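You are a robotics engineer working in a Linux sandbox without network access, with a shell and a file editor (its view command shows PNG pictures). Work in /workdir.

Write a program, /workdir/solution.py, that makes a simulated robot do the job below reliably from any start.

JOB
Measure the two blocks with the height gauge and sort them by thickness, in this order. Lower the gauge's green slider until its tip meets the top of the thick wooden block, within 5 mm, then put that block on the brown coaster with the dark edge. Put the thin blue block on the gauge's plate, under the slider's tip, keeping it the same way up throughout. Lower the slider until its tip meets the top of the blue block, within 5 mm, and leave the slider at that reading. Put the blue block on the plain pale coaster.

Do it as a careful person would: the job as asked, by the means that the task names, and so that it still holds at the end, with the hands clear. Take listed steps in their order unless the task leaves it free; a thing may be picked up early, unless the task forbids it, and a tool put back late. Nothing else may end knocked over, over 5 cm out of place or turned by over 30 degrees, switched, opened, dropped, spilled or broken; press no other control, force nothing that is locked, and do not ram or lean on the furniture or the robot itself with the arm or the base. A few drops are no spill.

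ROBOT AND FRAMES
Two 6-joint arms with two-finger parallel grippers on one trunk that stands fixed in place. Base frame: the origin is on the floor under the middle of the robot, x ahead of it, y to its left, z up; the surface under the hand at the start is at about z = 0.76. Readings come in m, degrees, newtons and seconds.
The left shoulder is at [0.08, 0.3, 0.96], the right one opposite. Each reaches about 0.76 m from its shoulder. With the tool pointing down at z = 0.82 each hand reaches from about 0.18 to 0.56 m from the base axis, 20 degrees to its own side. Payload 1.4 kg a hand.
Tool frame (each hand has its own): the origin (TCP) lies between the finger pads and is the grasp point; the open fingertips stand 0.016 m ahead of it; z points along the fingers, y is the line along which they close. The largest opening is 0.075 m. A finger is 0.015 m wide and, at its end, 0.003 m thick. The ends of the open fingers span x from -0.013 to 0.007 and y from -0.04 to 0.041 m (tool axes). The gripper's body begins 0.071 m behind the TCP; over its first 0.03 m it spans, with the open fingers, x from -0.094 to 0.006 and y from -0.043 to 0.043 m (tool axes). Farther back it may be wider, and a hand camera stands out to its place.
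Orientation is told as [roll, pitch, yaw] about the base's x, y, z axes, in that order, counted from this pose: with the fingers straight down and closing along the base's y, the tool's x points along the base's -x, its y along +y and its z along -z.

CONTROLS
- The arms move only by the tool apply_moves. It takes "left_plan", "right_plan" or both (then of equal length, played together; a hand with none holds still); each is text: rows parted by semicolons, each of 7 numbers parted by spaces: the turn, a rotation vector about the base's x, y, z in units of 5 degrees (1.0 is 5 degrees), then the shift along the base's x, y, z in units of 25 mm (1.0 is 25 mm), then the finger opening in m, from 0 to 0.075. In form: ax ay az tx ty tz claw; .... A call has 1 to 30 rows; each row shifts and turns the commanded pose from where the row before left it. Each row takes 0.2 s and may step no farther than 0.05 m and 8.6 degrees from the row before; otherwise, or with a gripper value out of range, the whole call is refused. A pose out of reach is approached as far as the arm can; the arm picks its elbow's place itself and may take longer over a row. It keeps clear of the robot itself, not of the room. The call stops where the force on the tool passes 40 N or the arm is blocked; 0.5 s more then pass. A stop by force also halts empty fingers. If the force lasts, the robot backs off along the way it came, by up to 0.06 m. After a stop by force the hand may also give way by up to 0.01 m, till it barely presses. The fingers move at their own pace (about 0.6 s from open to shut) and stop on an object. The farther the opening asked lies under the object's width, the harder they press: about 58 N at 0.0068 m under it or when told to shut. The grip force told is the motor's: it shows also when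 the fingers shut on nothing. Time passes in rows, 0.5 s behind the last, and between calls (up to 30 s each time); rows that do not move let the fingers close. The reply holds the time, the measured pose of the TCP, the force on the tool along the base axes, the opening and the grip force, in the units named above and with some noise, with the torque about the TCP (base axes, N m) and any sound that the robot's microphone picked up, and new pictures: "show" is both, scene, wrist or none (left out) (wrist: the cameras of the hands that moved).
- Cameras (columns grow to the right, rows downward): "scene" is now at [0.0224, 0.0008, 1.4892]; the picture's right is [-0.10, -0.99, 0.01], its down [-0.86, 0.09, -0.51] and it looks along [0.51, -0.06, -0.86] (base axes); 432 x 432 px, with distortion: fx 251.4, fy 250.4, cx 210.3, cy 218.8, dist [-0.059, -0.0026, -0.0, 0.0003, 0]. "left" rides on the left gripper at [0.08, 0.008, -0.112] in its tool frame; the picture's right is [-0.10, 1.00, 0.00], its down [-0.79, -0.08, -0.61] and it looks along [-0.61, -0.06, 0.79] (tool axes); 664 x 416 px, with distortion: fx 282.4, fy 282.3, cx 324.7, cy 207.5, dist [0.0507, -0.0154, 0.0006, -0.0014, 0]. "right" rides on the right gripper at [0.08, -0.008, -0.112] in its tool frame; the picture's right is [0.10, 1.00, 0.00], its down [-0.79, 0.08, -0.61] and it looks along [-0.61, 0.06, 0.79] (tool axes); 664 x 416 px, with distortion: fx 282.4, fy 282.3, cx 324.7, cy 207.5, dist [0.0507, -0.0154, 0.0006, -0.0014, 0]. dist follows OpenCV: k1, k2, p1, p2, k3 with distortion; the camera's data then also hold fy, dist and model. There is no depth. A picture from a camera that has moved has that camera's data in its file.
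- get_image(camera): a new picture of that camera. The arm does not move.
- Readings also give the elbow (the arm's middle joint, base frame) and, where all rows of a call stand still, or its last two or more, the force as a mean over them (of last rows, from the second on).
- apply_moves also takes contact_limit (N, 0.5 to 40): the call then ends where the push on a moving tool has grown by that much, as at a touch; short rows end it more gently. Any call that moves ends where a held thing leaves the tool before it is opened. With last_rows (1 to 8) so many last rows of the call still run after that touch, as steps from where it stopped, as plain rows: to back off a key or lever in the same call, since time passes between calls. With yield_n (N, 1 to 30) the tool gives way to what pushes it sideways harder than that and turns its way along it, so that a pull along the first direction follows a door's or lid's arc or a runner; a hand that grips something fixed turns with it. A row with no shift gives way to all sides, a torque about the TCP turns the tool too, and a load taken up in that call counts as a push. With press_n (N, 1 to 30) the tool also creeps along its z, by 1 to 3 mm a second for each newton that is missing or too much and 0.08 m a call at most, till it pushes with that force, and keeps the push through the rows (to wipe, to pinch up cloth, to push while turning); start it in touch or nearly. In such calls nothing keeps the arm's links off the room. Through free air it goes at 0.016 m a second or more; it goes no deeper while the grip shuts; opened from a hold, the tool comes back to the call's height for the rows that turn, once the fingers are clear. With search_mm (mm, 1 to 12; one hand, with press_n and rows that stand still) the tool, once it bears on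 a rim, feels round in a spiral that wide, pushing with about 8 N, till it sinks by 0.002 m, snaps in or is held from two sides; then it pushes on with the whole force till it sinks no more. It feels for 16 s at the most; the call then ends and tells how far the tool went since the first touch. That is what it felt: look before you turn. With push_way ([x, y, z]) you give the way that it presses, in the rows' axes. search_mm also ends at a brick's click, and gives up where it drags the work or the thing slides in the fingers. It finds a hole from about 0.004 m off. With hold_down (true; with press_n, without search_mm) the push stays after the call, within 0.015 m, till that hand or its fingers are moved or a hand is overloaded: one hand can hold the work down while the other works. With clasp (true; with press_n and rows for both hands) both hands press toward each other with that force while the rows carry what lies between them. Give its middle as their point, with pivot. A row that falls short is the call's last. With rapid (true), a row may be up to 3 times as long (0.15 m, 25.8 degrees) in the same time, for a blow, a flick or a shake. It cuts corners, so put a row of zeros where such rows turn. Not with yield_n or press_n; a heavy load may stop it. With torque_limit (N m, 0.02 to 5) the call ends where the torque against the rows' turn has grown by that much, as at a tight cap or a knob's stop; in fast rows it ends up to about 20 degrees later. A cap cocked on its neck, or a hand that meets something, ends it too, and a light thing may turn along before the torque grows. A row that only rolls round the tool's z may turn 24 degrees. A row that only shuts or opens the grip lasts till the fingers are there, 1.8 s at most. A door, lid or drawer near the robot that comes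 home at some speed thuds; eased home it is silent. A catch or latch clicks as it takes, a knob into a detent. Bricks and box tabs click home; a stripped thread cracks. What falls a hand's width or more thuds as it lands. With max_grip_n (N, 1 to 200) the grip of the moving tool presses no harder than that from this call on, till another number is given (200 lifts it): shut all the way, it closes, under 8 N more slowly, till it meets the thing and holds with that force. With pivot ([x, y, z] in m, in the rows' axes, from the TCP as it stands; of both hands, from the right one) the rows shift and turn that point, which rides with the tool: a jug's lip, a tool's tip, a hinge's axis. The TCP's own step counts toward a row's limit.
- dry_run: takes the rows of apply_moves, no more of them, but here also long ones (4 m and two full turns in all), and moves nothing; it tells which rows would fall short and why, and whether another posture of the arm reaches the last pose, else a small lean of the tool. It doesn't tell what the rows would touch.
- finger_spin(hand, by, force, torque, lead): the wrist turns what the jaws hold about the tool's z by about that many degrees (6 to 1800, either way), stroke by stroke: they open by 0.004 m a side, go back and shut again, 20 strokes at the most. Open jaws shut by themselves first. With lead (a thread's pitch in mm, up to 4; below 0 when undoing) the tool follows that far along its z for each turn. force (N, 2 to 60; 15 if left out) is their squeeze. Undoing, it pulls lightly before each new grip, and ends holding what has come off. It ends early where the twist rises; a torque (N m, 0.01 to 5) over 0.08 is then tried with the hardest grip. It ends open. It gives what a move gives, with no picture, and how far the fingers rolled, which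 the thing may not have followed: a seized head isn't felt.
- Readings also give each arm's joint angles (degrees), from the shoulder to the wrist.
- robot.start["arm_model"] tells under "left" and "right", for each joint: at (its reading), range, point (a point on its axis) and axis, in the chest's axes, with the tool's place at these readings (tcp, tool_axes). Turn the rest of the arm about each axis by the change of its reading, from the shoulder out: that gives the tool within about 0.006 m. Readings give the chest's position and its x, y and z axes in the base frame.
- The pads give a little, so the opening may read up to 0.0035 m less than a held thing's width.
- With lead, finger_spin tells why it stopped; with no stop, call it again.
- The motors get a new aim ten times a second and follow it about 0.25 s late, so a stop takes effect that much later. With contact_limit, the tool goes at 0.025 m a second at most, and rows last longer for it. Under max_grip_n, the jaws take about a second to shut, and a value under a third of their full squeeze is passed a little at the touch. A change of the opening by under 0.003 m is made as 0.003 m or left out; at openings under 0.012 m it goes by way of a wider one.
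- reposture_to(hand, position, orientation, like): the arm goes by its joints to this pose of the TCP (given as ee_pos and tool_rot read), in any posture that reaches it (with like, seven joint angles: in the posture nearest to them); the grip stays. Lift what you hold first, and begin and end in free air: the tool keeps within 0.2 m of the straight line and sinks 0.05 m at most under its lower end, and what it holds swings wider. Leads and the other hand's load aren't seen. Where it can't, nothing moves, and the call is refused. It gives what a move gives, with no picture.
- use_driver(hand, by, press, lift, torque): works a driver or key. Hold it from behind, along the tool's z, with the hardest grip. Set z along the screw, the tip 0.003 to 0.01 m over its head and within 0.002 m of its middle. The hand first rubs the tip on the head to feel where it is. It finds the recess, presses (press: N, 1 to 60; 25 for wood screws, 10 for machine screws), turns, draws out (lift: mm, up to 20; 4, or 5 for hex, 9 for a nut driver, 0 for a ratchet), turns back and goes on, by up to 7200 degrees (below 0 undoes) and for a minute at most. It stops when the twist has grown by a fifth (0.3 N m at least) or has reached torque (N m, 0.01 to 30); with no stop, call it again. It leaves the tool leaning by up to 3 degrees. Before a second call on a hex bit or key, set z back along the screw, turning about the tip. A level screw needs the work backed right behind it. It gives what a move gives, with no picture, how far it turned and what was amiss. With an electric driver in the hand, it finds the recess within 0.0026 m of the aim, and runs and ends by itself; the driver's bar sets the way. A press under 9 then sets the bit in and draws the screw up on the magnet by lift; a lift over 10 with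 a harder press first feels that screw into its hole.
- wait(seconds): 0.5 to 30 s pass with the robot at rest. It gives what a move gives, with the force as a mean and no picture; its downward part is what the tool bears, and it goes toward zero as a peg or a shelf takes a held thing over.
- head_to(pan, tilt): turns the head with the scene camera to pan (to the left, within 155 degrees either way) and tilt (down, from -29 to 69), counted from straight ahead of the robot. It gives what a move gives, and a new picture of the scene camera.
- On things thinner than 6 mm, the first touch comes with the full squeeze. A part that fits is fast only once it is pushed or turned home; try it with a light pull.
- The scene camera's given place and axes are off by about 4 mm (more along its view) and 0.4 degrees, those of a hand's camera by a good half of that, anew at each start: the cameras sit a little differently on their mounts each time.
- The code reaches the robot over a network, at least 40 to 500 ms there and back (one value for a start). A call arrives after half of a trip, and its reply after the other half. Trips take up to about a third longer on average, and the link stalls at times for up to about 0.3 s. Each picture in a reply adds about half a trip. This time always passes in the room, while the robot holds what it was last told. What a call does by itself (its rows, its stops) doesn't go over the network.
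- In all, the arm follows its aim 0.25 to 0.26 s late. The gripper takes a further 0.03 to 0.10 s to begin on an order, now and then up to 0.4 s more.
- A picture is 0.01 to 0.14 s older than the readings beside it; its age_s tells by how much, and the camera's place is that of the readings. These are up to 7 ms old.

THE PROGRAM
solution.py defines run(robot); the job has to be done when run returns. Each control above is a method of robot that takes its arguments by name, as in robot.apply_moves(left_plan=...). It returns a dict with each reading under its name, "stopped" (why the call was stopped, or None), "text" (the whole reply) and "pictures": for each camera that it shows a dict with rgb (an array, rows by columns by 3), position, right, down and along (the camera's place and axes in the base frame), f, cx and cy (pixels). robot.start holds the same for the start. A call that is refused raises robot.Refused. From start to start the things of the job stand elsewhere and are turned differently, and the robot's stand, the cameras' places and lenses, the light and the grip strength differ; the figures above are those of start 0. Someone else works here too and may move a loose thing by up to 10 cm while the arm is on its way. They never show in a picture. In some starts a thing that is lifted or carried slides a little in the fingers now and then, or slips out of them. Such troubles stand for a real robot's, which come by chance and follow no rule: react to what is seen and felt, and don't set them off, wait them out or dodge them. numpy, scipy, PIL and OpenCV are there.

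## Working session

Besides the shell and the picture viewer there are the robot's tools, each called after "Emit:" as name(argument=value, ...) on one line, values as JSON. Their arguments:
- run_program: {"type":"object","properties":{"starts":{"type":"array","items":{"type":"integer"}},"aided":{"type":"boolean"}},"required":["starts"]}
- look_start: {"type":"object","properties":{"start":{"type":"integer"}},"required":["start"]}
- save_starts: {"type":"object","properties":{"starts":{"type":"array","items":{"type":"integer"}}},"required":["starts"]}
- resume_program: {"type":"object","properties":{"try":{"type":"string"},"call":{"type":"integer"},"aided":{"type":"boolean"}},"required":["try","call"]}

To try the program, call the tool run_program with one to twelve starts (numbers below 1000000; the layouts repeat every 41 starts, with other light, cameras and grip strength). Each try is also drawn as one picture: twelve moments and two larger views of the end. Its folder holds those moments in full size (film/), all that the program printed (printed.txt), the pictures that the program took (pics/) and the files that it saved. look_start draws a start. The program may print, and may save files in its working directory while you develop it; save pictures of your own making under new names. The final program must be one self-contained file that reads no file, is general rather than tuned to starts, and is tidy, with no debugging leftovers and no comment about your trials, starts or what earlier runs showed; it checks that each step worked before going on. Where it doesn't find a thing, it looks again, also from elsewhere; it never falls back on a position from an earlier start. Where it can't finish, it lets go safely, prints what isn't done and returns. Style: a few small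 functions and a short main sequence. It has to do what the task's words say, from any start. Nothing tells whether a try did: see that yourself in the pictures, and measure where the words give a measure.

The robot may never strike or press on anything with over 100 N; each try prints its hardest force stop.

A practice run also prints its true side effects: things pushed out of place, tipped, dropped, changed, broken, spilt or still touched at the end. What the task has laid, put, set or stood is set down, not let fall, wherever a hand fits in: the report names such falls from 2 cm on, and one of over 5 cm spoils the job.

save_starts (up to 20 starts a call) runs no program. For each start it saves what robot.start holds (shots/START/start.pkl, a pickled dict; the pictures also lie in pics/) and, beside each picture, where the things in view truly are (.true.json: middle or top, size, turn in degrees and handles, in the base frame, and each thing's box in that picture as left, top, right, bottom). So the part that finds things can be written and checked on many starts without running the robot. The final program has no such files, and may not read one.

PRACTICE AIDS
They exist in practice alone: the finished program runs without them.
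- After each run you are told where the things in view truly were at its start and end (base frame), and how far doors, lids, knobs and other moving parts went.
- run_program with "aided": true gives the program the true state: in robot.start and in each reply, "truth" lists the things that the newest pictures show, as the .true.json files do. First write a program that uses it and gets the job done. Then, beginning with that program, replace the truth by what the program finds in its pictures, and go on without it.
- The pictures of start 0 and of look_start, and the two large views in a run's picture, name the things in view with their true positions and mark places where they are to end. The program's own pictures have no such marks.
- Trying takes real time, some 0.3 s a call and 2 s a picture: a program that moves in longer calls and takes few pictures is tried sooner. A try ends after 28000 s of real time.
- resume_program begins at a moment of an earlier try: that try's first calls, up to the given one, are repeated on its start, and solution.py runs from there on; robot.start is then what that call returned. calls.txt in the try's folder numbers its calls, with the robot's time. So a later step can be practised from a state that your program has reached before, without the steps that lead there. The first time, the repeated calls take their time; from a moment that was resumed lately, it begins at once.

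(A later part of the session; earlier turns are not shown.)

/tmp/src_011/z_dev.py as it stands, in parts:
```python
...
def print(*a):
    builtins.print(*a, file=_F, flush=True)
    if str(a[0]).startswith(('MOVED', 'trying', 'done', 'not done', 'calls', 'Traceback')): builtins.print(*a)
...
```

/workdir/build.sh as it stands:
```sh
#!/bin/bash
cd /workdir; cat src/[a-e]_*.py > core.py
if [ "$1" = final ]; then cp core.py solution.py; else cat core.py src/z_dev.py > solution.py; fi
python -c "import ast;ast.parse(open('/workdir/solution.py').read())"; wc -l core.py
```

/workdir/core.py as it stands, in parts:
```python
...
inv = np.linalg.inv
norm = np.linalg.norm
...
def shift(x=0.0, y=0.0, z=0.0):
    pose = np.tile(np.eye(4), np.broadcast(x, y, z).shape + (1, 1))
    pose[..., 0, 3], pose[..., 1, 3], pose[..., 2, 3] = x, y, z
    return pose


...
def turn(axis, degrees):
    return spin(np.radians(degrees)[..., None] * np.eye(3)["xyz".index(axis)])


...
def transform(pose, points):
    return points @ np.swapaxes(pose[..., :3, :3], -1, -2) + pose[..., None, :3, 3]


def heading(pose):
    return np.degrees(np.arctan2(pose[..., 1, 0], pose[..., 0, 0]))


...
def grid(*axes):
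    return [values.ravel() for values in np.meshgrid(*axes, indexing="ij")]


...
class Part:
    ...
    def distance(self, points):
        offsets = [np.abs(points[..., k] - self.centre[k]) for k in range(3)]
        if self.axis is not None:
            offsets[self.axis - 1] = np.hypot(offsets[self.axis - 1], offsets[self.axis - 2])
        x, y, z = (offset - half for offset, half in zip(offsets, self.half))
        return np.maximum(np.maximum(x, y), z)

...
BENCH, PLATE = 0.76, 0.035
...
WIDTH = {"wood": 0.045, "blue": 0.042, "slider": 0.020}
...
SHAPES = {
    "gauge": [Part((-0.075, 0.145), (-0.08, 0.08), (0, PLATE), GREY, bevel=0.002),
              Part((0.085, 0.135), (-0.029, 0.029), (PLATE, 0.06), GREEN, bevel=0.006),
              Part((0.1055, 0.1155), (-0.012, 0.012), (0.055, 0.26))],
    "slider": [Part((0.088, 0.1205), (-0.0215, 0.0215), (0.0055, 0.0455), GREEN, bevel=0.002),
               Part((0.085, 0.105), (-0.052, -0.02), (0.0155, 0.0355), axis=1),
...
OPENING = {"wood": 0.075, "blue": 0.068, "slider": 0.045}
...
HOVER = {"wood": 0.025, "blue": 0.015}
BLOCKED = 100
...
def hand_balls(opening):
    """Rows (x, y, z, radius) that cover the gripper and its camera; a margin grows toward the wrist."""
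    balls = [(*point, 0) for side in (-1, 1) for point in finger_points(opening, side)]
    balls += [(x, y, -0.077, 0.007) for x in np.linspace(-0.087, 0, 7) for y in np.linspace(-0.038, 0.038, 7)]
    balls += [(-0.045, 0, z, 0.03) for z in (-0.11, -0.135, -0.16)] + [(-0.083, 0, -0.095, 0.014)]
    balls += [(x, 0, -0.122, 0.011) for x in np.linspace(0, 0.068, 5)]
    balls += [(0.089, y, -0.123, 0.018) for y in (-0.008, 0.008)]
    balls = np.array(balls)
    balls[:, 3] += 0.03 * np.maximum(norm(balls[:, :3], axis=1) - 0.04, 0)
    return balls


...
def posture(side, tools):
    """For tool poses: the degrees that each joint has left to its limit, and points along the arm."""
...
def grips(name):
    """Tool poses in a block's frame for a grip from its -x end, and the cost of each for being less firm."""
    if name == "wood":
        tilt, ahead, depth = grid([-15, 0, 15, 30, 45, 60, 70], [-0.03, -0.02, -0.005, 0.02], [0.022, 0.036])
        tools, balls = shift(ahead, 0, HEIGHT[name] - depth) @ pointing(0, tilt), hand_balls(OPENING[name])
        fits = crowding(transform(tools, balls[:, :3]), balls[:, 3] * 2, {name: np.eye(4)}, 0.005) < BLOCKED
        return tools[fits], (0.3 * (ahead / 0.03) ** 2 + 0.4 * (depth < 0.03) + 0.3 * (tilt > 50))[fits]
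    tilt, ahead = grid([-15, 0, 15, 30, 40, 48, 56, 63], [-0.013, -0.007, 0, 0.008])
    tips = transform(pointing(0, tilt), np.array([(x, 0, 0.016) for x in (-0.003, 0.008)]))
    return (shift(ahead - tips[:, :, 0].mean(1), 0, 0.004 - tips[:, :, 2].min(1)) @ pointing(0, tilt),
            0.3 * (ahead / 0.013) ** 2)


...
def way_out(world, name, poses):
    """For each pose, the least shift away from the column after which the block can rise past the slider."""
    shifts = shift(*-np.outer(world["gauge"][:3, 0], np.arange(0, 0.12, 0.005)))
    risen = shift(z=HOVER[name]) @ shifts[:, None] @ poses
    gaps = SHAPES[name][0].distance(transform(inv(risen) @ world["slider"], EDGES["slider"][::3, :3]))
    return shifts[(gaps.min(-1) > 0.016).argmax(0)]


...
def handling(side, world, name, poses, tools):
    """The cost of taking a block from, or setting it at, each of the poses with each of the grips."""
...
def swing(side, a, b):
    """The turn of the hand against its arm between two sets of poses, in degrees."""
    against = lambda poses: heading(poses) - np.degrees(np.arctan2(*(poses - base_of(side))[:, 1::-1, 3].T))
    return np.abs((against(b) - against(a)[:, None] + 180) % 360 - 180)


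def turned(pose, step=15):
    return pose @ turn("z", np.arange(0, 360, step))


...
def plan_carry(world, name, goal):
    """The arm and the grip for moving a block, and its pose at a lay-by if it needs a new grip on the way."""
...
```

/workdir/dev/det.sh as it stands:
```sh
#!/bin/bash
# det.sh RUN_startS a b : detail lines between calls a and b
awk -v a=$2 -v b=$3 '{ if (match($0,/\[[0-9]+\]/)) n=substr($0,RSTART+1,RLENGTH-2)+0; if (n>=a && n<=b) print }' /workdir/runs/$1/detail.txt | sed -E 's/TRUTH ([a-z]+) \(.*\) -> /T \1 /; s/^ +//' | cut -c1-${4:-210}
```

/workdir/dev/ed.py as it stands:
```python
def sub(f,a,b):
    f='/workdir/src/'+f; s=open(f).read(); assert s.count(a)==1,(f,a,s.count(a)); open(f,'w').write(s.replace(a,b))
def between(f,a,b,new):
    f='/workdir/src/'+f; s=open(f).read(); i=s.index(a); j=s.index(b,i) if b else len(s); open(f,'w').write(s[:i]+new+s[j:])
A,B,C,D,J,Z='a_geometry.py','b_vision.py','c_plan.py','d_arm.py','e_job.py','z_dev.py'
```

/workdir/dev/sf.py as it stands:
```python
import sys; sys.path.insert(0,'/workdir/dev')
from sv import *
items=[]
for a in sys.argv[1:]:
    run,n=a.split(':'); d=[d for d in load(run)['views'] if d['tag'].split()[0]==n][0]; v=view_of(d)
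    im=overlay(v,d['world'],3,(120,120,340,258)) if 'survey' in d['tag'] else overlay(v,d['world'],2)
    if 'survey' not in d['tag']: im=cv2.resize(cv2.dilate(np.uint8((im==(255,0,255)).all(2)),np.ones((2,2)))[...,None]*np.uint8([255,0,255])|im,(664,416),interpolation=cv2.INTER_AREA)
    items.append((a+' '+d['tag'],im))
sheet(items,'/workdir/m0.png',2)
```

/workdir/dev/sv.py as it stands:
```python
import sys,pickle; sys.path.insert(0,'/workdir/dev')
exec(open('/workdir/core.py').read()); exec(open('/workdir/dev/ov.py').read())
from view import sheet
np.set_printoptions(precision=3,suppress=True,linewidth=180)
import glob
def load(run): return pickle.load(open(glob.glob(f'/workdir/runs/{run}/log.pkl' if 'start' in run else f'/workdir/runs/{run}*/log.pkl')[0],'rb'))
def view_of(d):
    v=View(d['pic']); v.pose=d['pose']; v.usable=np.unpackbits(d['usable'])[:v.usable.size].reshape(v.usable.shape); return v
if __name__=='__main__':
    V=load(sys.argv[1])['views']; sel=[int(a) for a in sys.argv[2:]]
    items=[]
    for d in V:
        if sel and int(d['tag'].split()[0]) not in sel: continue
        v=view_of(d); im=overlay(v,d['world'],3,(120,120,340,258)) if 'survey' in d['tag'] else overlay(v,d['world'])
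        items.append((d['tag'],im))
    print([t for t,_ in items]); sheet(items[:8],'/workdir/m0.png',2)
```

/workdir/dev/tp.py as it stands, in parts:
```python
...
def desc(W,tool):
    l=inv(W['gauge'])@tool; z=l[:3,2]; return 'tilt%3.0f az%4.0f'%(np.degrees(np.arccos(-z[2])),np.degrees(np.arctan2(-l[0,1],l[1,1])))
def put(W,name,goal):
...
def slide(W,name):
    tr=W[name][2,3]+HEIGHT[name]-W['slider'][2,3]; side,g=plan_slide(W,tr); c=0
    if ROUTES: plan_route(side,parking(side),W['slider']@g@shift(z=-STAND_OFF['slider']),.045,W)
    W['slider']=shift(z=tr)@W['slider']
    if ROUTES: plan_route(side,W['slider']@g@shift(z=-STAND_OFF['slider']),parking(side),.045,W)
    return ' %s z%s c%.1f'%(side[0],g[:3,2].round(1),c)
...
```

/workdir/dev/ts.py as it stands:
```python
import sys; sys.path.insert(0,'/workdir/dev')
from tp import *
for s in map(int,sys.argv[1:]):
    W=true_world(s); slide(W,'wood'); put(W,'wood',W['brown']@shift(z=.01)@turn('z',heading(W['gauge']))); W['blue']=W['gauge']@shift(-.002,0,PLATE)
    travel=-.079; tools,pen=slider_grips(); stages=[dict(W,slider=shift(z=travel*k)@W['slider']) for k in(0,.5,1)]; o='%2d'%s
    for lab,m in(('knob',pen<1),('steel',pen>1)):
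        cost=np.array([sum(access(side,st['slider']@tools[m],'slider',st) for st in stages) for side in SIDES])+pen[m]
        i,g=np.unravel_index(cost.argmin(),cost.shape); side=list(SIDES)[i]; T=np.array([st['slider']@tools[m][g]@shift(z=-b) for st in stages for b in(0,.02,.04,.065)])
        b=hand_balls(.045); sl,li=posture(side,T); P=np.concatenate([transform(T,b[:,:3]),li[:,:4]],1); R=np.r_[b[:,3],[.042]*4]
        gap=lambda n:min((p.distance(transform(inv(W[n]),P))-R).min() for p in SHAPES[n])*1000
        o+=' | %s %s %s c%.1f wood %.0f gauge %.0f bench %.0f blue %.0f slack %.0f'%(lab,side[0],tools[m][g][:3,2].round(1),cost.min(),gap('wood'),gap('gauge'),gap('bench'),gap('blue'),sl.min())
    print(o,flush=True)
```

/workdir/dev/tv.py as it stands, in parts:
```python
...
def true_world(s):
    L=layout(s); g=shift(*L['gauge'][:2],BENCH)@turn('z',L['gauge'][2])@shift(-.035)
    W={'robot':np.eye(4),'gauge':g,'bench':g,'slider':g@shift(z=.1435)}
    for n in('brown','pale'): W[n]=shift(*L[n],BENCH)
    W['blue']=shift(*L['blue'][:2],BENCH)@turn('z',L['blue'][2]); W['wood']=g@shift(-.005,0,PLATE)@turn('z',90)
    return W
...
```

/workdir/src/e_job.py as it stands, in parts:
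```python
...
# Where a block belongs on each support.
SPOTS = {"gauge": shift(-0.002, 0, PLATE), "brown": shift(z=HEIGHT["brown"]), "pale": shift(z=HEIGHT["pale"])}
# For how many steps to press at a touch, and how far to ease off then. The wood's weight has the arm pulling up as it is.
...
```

```bash
cd /workdir; dev/det.sh 014_start24 72 87 170 | grep -v -E "^ga\(" ; echo; dev/det.sh 014_start25 82 97 170 | grep -v -E "^ga\(" ; python dev/sf.py 014_start24:86 014_start25:87; cat > /tmp/c.py <<'EOF'
import sys,pickle; sys.path.insert(0,'/workdir')
from core import *
np.set_printoptions(precision=0,suppress=True,linewidth=200)
for run,ns in (('014_start24',(84,86)),('014_start25',(85,87,88))):
  for V in pickle.load(open(f'/workdir/runs/{run}/log.pkl','rb'))['views']:
    if int(V['tag'].split()[0]) in ns:
        W=V['world']; t=W['blue']@V['before']['grip']; S=shift(z=.795+.097-W['slider'][2,3])@W['slider']
        b=hand_balls(.041); g=np.min([p.distance(transform(inv(S)@t,b[:,:3]))-b[:,3] for p in SHAPES['slider']],0)
        print(run,V['tag'],'gap',g.min()*1000,b[g.argmin()]*1000,'tip in tool',(inv(t)@S)[:3,3]*1000, 'tilt',np.degrees(np.arccos(-t[2,2])))
EOF
python /tmp/c.py
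```

```text
[73] travel left to [339.9  16.4 824.1] off [ 2.6 -3.   4.5] [-0.5 -0.3 -0.9]
[74] look left ('blue',) -> True corr [-0.1 -0.2 -2.6] [0.6 0.  0.4] | ga 0.44/0.63 sl 0.56/0.57 bl 0.75/1.00 br 0.74/0.51 pa 0.92/0.92 wo 0.70/0.59
[76] go off [ 0.1 -0.8 -0.2] [-0.2 -0.   0.1]
[77] look left ('blue',) -> True corr [-0.5 -0.8 -0.7] [-0.1 -0.   0.1] | ga 0.43/0.64 sl 0.52/0.64 bl 0.73/1.00 br 0.74/0.48 pa 0.89/0.85 wo 0.72/0.57
[78] go off [ 0.3  0.7 -0.5] [-0.1  0.1 -0. ]
[79] go off [0.5 0.5 0. ] [ 0.2 -0.2  0.3]
[80] go off [ 0.7  0.6 -0.3] [ 0.1 -0.1  0.3]
[81] took blue left width 41.5 off [ 1.2 -0.4  0.4] [-0.  -0.1  0.2]
[81] go off [0. 0. 0.] [0. 0. 0.]
T blue (0.371, -0.034, 0.764, -58.0, 1)
T blue (0.374, -0.037, 0.775, -58.0, 0)
[83] go off [ 0.7 -0.8  0.2] [ 0.1  0.1 -0. ]
[84] look left () -> True corr [-0.4  0.1 -0.5] [ 0.2  0.1 -0.1] | ga 0.38/0.64 sl 0.48/0.64 br 0.00/0.00 pa 0.89/0.83 wo 0.38/0.13 bl 0.00/0.00
[84] go off [ 0.  0. -0.] [0. 0. 0.]
[84] lifted width 41.5
TRUTH reading 78.9
T blue (0.524, 0.034, 0.818, -47.0, 1)
[85] travel left to [521.5  52.  831. ] off [-3.4 -1.8  6. ] [-0.6  0.3 -0.4]
[86] look left ('gauge',) -> True corr [ 0.3 -3.8  1.9] [-0.7 -0.3 -0.5] | ga 0.56/0.41 sl 0.19/0.46 br 0.69/0.50 pa 0.00/0.00 wo 0.87/0.99 bl 0.00/0.00
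T blue (0.529, 0.038, 0.815, -46.0, 1)
[87] go off [ 0.6 -1.9  4.5] [-0.1 -0.7  0. ]
T blue (0.529, 0.039, 0.809, -45.0, 1)
T blue (0.53, 0.039, 0.805, -46.0, 1)
T blue (0.531, 0.04, 0.801, -45.0, 1)
T blue (0.53, 0.041, 0.795, -45.0, 0)
T blue (0.534, 0.038, 0.795, -46.0, 2)

[82] took blue left width 41.4 off [ 2.8 -2.1  0.9] [-0.1 -0.2  0.2]
[82] go off [0. 0. 0.] [0. 0. 0.]
T blue (0.395, -0.11, 0.771, -131.0, 1)
[84] go off [-2.1  1.8 -2.7] [0.8 0.5 0. ]
[85] look left () -> True corr [ 0.7 -0.2 -0.2] [-0.   0.1  0.1] | ga 0.48/0.46 sl 0.42/0.37 br 0.54/0.23 pa 0.55/0.25 wo 0.72/0.45 bl 0.00/0.00
[85] go off [ 0.   0.  -2.9] [0. 0. 0.]
[85] lifted width 41.4
TRUTH reading 97.4
T blue (0.531, -0.036, 0.827, -135.0, 2)
[86] travel left to [513.4 -16.3 831.5] off [ 3.5 -3.6 14.3] [-1.7 -1.   0.6]
[87] look left ('gauge',) -> True corr [ 1.8 -0.4  2.7] [-0.1 -0.2 -0.2] | ga 0.60/0.43 sl 0.32/0.69 br 0.61/0.35 pa 0.00/0.00 wo 0.85/0.93 bl 0.12/0.03
T blue (0.528, -0.033, 0.815, -135.0, 1)
[88] go off [ 1.  -2.3  5.2] [-0.4 -0.3 -0.1]
T blue (0.527, -0.032, 0.808, -135.0, 0)
TRUTH reading 96.7
T blue (0.528, -0.032, 0.804, -135.0, 1)
TRUTH reading 89.7
T blue (0.527, -0.032, 0.797, -135.0, 0)
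TRUTH reading 87.4
[97] pressed True at [515.5 -17.9 816.7]
[97] go off [0. 0. 0.] [0. 0. 0.]
TRUTH reading 86.3
014_start24 84 look left () gap 102.1728672325919 [  0.  38. -77.   8.] tip in tool [-96. 175. -37.] tilt 47.744616096673035
014_start24 86 look left ('gauge',) gap 4.982937762818598 [-44.  20. -27.   0.] tip in tool [-51.   5. -22.] tilt 49.04475174638774
014_start25 85 look left () gap 95.62710961377992 [-90.  44. -50.   2.] tip in tool [-115.  147.  -19.] tilt 47.330253120701535
014_start25 87 look left ('gauge',) gap 6.450154627875447 [-44. -20. -27.   0.] tip in tool [-39.  -2. -21.] tilt 50.31009838288842
```

```bash
cd /workdir; python - <<'EOF'
import sys; sys.path.insert(0,'/workdir/dev')
from ed import *
sub(C,"    balls += [(0.089, y, -0.123, 0.018) for y in (-0.008, 0.008)]\n",
"""    camera = shift(0.087, 0, -0.122) @ turn("y", -38)
    balls += [(*point, 0) for point in transform(camera, np.transpose(grid(*np.outer([0.011, 0.019, 0.011], [-1, 1]))))]
""")
sub(C,"[-15, 0, 15, 30, 40, 48, 56, 63], [-0.013","[-15, 0, 15, 30, 40, 47, 52, 57, 63], [-0.013")
sub(J,"shift(-0.002, 0, PLATE)","shift(-0.005, 0, PLATE)")
EOF
./build.sh; sed -i 's/shift(-.002,0,PLATE)/shift(-.005,0,PLATE)/g' dev/tp.py dev/ts.py; cat > dev/tb.py <<'EOF'
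import sys; sys.path.insert(0,'/workdir/dev')
from tp import *
def gap(W,n,T,op,side):
    b=hand_balls(op); sl,li=posture(side,T); P=np.concatenate([transform(T,b[:,:3]),li[:,:4]],1); R=np.r_[b[:,3],[.042]*4]
    return min((p.distance(transform(inv(W[n]),P))-R).min() for p in SHAPES[n])*1000
def carry(W,name,goal):
    o=''
    for k in range(3):
        side,grip,stop=plan_carry(W,name,goal); A=W[name]@grip
        poses=turned(goal) if stop is None else stop[None]
        az=np.degrees(np.arctan2(-grip[0,1],grip[1,1])); sw=swing(side,W[name]@turn('z',az)[None],poses)[0]; g0=turn('z',-az)@grip
        cc=handling(side,W,name,poses,g0[None])[:,0]+(sw/150)**2+BLOCKED*(sw>135); end=poses[cc.argmin()]; B=end@g0
        TA=np.array([A@shift(z=-b) for b in(0,.02,.04,.065)]); TB=np.array([B@shift(z=-b) for b in(0,.02,.04,.065)]); out=way_out(W,name,end[None])[0]; H=np.array([shift(z=z)@out@B for z in(0,HOVER[name],HOVER[name]+.018)])
        op=OPENING[name]; o+=' %s %s o%3.0f pick(%s) put(%s) hov sl %.0f%s'%(side[0],desc(W,B),g0[0,3]*1000,' '.join('%s%.0f'%(n[:2],gap(W,n,TA,op,side)) for n in W if n!=name and gap(W,n,TA,op,side)<12),' '.join('%s%.0f'%(n[:2],gap(W,n,TB,op,side)) for n in W if n!=name and gap(W,n,TB,op,side)<12),gap(W,'slider',H,WIDTH[name],side),'' if stop is None else ' VIA')
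        W[name]=end
        if stop is None: break
    return o
for s in map(int,sys.argv[1:]):
    W=true_world(s); slide(W,'wood'); o='%2d'%s
    o+=carry(W,'wood',W['brown']@shift(z=.01)@turn('z',heading(W['gauge'])))+' |'+carry(W,'blue',W['gauge']@shift(-.005,0,PLATE)); o+=' |'+slide(W,'blue')[:19]+' |'+carry(W,'blue',W['pale']@shift(z=.008)@turn('z',heading(W['gauge'])))
    print(o.replace('tilt','t'),flush=True)
EOF
python dev/tb.py 0 1 3 5 6 8 9 10 > /tmp/a.txt & python dev/tb.py 14 17 20 22 24 25 31 35 > /tmp/b.txt; wait; cat /tmp/a.txt /tmp/b.txt
```

```text
1016 core.py
 0 r t 45 az  90 o-30 pick(sl10) put() hov sl 119 | l t 52 az  -0 o-18 pick(be4) put(ga4 sl11) hov sl 11 | l z[ 0.7  0.  -0.7 | l t 52 az -90 o-24 pick(ga4) put(ro1 be12 pa4) hov sl 138
 1 r t 45 az  75 o-30 pick(sl10) put() hov sl 126 | l t 52 az  -0 o-18 pick(be4) put(ga4 sl11) hov sl 11 | l z[ 1.   0.  -0.3 | l t 52 az -15 o-11 pick(ga4) put(be12 pa4) hov sl 177
 3 r t 45 az  75 o-30 pick(sl10) put() hov sl 106 | l t 52 az  -0 o-18 pick(be4) put(ga4 sl11) hov sl 11 | l z[ 0.9  0.  -0.5 | l t 52 az -15 o-11 pick(ga4) put(be12 pa4) hov sl 208
 5 r t 45 az  75 o-30 pick(sl10) put() hov sl 104 | l t 52 az  -0 o-18 pick(ro11 ga12 be4) put(ga4 sl11) hov sl 11 | l z[ 0.9  0.  -0.5 | l t 47 az  -0 o-10 pick(ga4) put(be4) hov sl 94 VIA r t 15 az  75 o -2 pick(be4) put(be12 pa4) hov sl 229
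 6 r t 45 az  90 o-30 pick(sl10) put() hov sl 137 | r t 52 az  60 o-24 pick(be4) put(ga4 sl12) hov sl 10 | l z[ 0.7  0.  -0.7 | l t 52 az -15 o-11 pick(ga4) put(be12 pa4) hov sl 207
 8 l t 15 az-120 o 20 pick() put() hov sl 58 | l t 15 az -90 o 15 pick(be2 wo9) put(ga2 sl10) hov sl 10 | l z[ 0.7  0.  -0.7 | l t 30 az -30 o -6 pick(ga4) put(be12 pa4) hov sl 189
 9 r t 70 az  90 o-30 pick() put(be11) hov sl 118 | l t 52 az  -0 o-24 pick(be4) put(ga4) hov sl 11 | l z[ 0.9  0.  -0.4 | l t 52 az -30 o-11 pick(ga4) put(be12 pa4) hov sl 268
10 r t 45 az  90 o-30 pick(sl10) put() hov sl 92 | l t 52 az  -0 o-18 pick(be4) put(ga4 sl11) hov sl 11 | l z[ 0.7  0.  -0.7 | l t 52 az -15 o-11 pick(ga4) put(be12 pa4) hov sl 179
14 r t 70 az  -0 o-30 pick() put(be11) hov sl 180 | l t 52 az   0 o-18 pick(be4) put(ga4 sl11) hov sl 11 | l z[ 0.7  0.  -0.7 | l t 52 az -45 o-11 pick(ga4) put(be12 pa4) hov sl 185
17 r t 70 az  90 o-30 pick() put(be11) hov sl 225 | l t 52 az  -0 o-18 pick(be4) put(ga4 sl11) hov sl 11 | l z[ 1.   0.  -0.3 | l t 52 az -15 o-18 pick(ga4) put(be12 pa4) hov sl 276
20 r t 70 az  30 o-30 pick() put(be11) hov sl 201 | l t 52 az  -0 o-18 pick(be4) put(ga4 sl11) hov sl 11 | l z[ 0.7  0.  -0.7 | l t 52 az -30 o-18 pick(ga4) put(be12 pa4) hov sl 170
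22 r t 45 az  90 o-30 pick(sl10) put() hov sl 263 | l t 52 az  -0 o-18 pick(be4) put(ga4 sl11) hov sl 11 | r z[ 0.4  0.7 -0.6 | l t 47 az -30 o-10 pick(ga4) put(be12 pa4) hov sl 179
24 r t 45 az  90 o-30 pick(sl10) put() hov sl 137 | l t 52 az  -0 o-18 pick(be4) put(ga4 sl11) hov sl 11 | l z[ 0.7  0.  -0.7 | l t 47 az -15 o-10 pick(ga4) put(be12 pa4) hov sl 152
25 r t 45 az  90 o-30 pick(sl10) put() hov sl 145 | l t 52 az   0 o-18 pick(be4) put(ga4 sl11) hov sl 11 | l z[ 0.9  0.  -0.5 | l t 52 az -45 o-11 pick(ga4) put(be12 pa4) hov sl 191
31 r t 45 az 105 o-30 pick(sl10) put() hov sl 206 | l t 52 az  -0 o-18 pick(be4 wo8) put(ga4 sl11) hov sl 11 | r z[ 0.   0.9 -0.5 | l t 40 az -45 o -0 pick(ga4) put(ro6 be12 pa4 wo8) hov sl 241
35 r t 70 az  45 o-30 pick() put(be11) hov sl 141 | l t 52 az   0 o-18 pick(be4) put(ga4 sl11) hov sl 11 | l z[ 0.7  0.  -0.7 | l t 40 az  30 o -8 pick(ga4) put(ga4) hov sl 32 VIA r t 52 az  -0 o-11 pick(ga4) put(be12 pa4) hov sl 308
```

```bash
cd /workdir; python - <<'EOF'
import sys; sys.path.insert(0,'/workdir/dev')
from ed import *
sub(C,"np.linspace(0, 0.068, 5)","np.linspace(0, 0.087, 6)")
EOF
./build.sh; cat > dev/chk.py <<'EOF'
# anomalies in aided runs: things that move while no shut hand is at them
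import sys,pickle,glob,numpy as np
N={'wood block':'wood','printed mounting block':'blue','coaster':'brown','birch coaster blank':'pale','gauge plate':'gauge'}
for run in sorted(glob.glob('/workdir/runs/'+sys.argv[1])):
    L=pickle.load(open(run+'/log.pkl','rb'))['log']; T={}; o=[]; seq=[]; tilt={'wood':0,'blue':0}; prev=None; F=0
    for n,(k,kw,r) in enumerate(L,1):
        w={s:r[s+'_gripper_width'] for s in('left','right')}; g={s:r[s+'_grip_force']>5 or (prev and prev[s+'_grip_force']>5) for s in w}
        F=max(F,*[np.linalg.norm(r[s+'_contact_force']) for s in w])
        for x in r.get('truth') or []:
            if x['name']=='gauge slider':
                v=110-x['now']*1000; held=any(g[s] and min(w[s],prev[s+'_gripper_width'])<.026 for s in w)
                if 'rd' in T and abs(v-T['rd'])>1.5 and not held: o.append('%d:rd %.0f>%.0f'%(n,T['rd'],v))
                if 'rd' not in T or abs(v-T['rd'])>1.5 or held: T['rd']=v
                T['now']=v
            if x['name'] in N:
                m=N[x['name']]; p=np.array(x.get('centre',x.get('top',[0,0,0])))*1000
                if m in tilt: tilt[m]=max(tilt[m],x['tilt'])
                held=m in tilt and any(g[s] and np.linalg.norm(np.array(r[s+'_ee_pos'])*1000-p)<70 for s in w)
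                if m in T and np.linalg.norm(p-T[m])>3 and not held: o.append('%d:%s %.0f'%(n,m,np.linalg.norm(p-T[m])))
                if m not in T or held or np.linalg.norm(p-T[m])>3: T[m]=p
                T[m+'!']=p
        d=lambda a,b:np.linalg.norm((T[a+'!']-T[b+'!'])[:2]) if a+'!' in T and b+'!' in T else 999
        free=not any(g.values())
        for lab,ok in(('Mw',d('wood','gauge')<22 and abs(T.get('now',0)-95)<2),('W',d('wood','brown')<20),('B',d('blue','gauge')<18),('Mb',d('blue','gauge')<18 and abs(T.get('now',0)-16)<2),('P',d('blue','pale')<20)):
            if ok and free and lab not in seq: seq.append(lab)
        prev=r
    print(run[14:],'>'.join(seq),'tilt',*tilt.values(),'F%.0f'%F,'|',' '.join(o))
EOF
python dev/chk.py '01[24]*'
```

```text
1016 core.py
012_start13 Mw>W>B>Mb>P tilt 5 3 F28 | 39:rd 95>98 118:wood 5
012_start15 Mw>W>B>Mb>P tilt 5 4 F21 | 38:rd 95>98
012_start16 Mw>W>B>Mb>P tilt 5 3 F18 | 41:rd 95>97 83:rd 97>91
012_start18 Mw>W>B>Mb>P tilt 5 39 F28 | 168:blue 4 168:gauge 4 171:wood 28
012_start19 Mw>W>B>Mb>P tilt 5 5 F27 | 38:rd 95>98
012_start20 Mw>W>B>Mb>P tilt 4 2 F19 | 
012_start21 Mw>W>B>Mb>P tilt 5 3 F22 | 39:rd 95>98
012_start23 Mw>W>B>Mb>P tilt 4 3 F21 | 38:rd 95>98 114:wood 17
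014_start10 Mw>W>B>Mb>P tilt 5 2 F14 | 41:rd 95>98
014_start22 W>B>Mb>P tilt 8 4 F19 | 43:rd 95>98
014_start24 Mw>W>B>Mb>P tilt 5 7 F16 | 40:rd 95>97 85:rd 97>79
014_start25 Mw>W>B>Mb>P tilt 3 7 F17 | 41:rd 95>98 73:blue 67 92:rd 98>90 93:rd 90>87
014_start26 Mw>W>B>Mb>P tilt 5 4 F22 | 41:rd 95>98
014_start3 Mw>W>B>Mb>P tilt 4 12 F15 | 42:rd 95>97
014_start33 Mw>W>B>Mb>P tilt 5 2 F19 | 41:rd 95>97
014_start9 Mw>W>B>Mb>P tilt 4 3 F26 | 96:blue 93 182:blue 9
```

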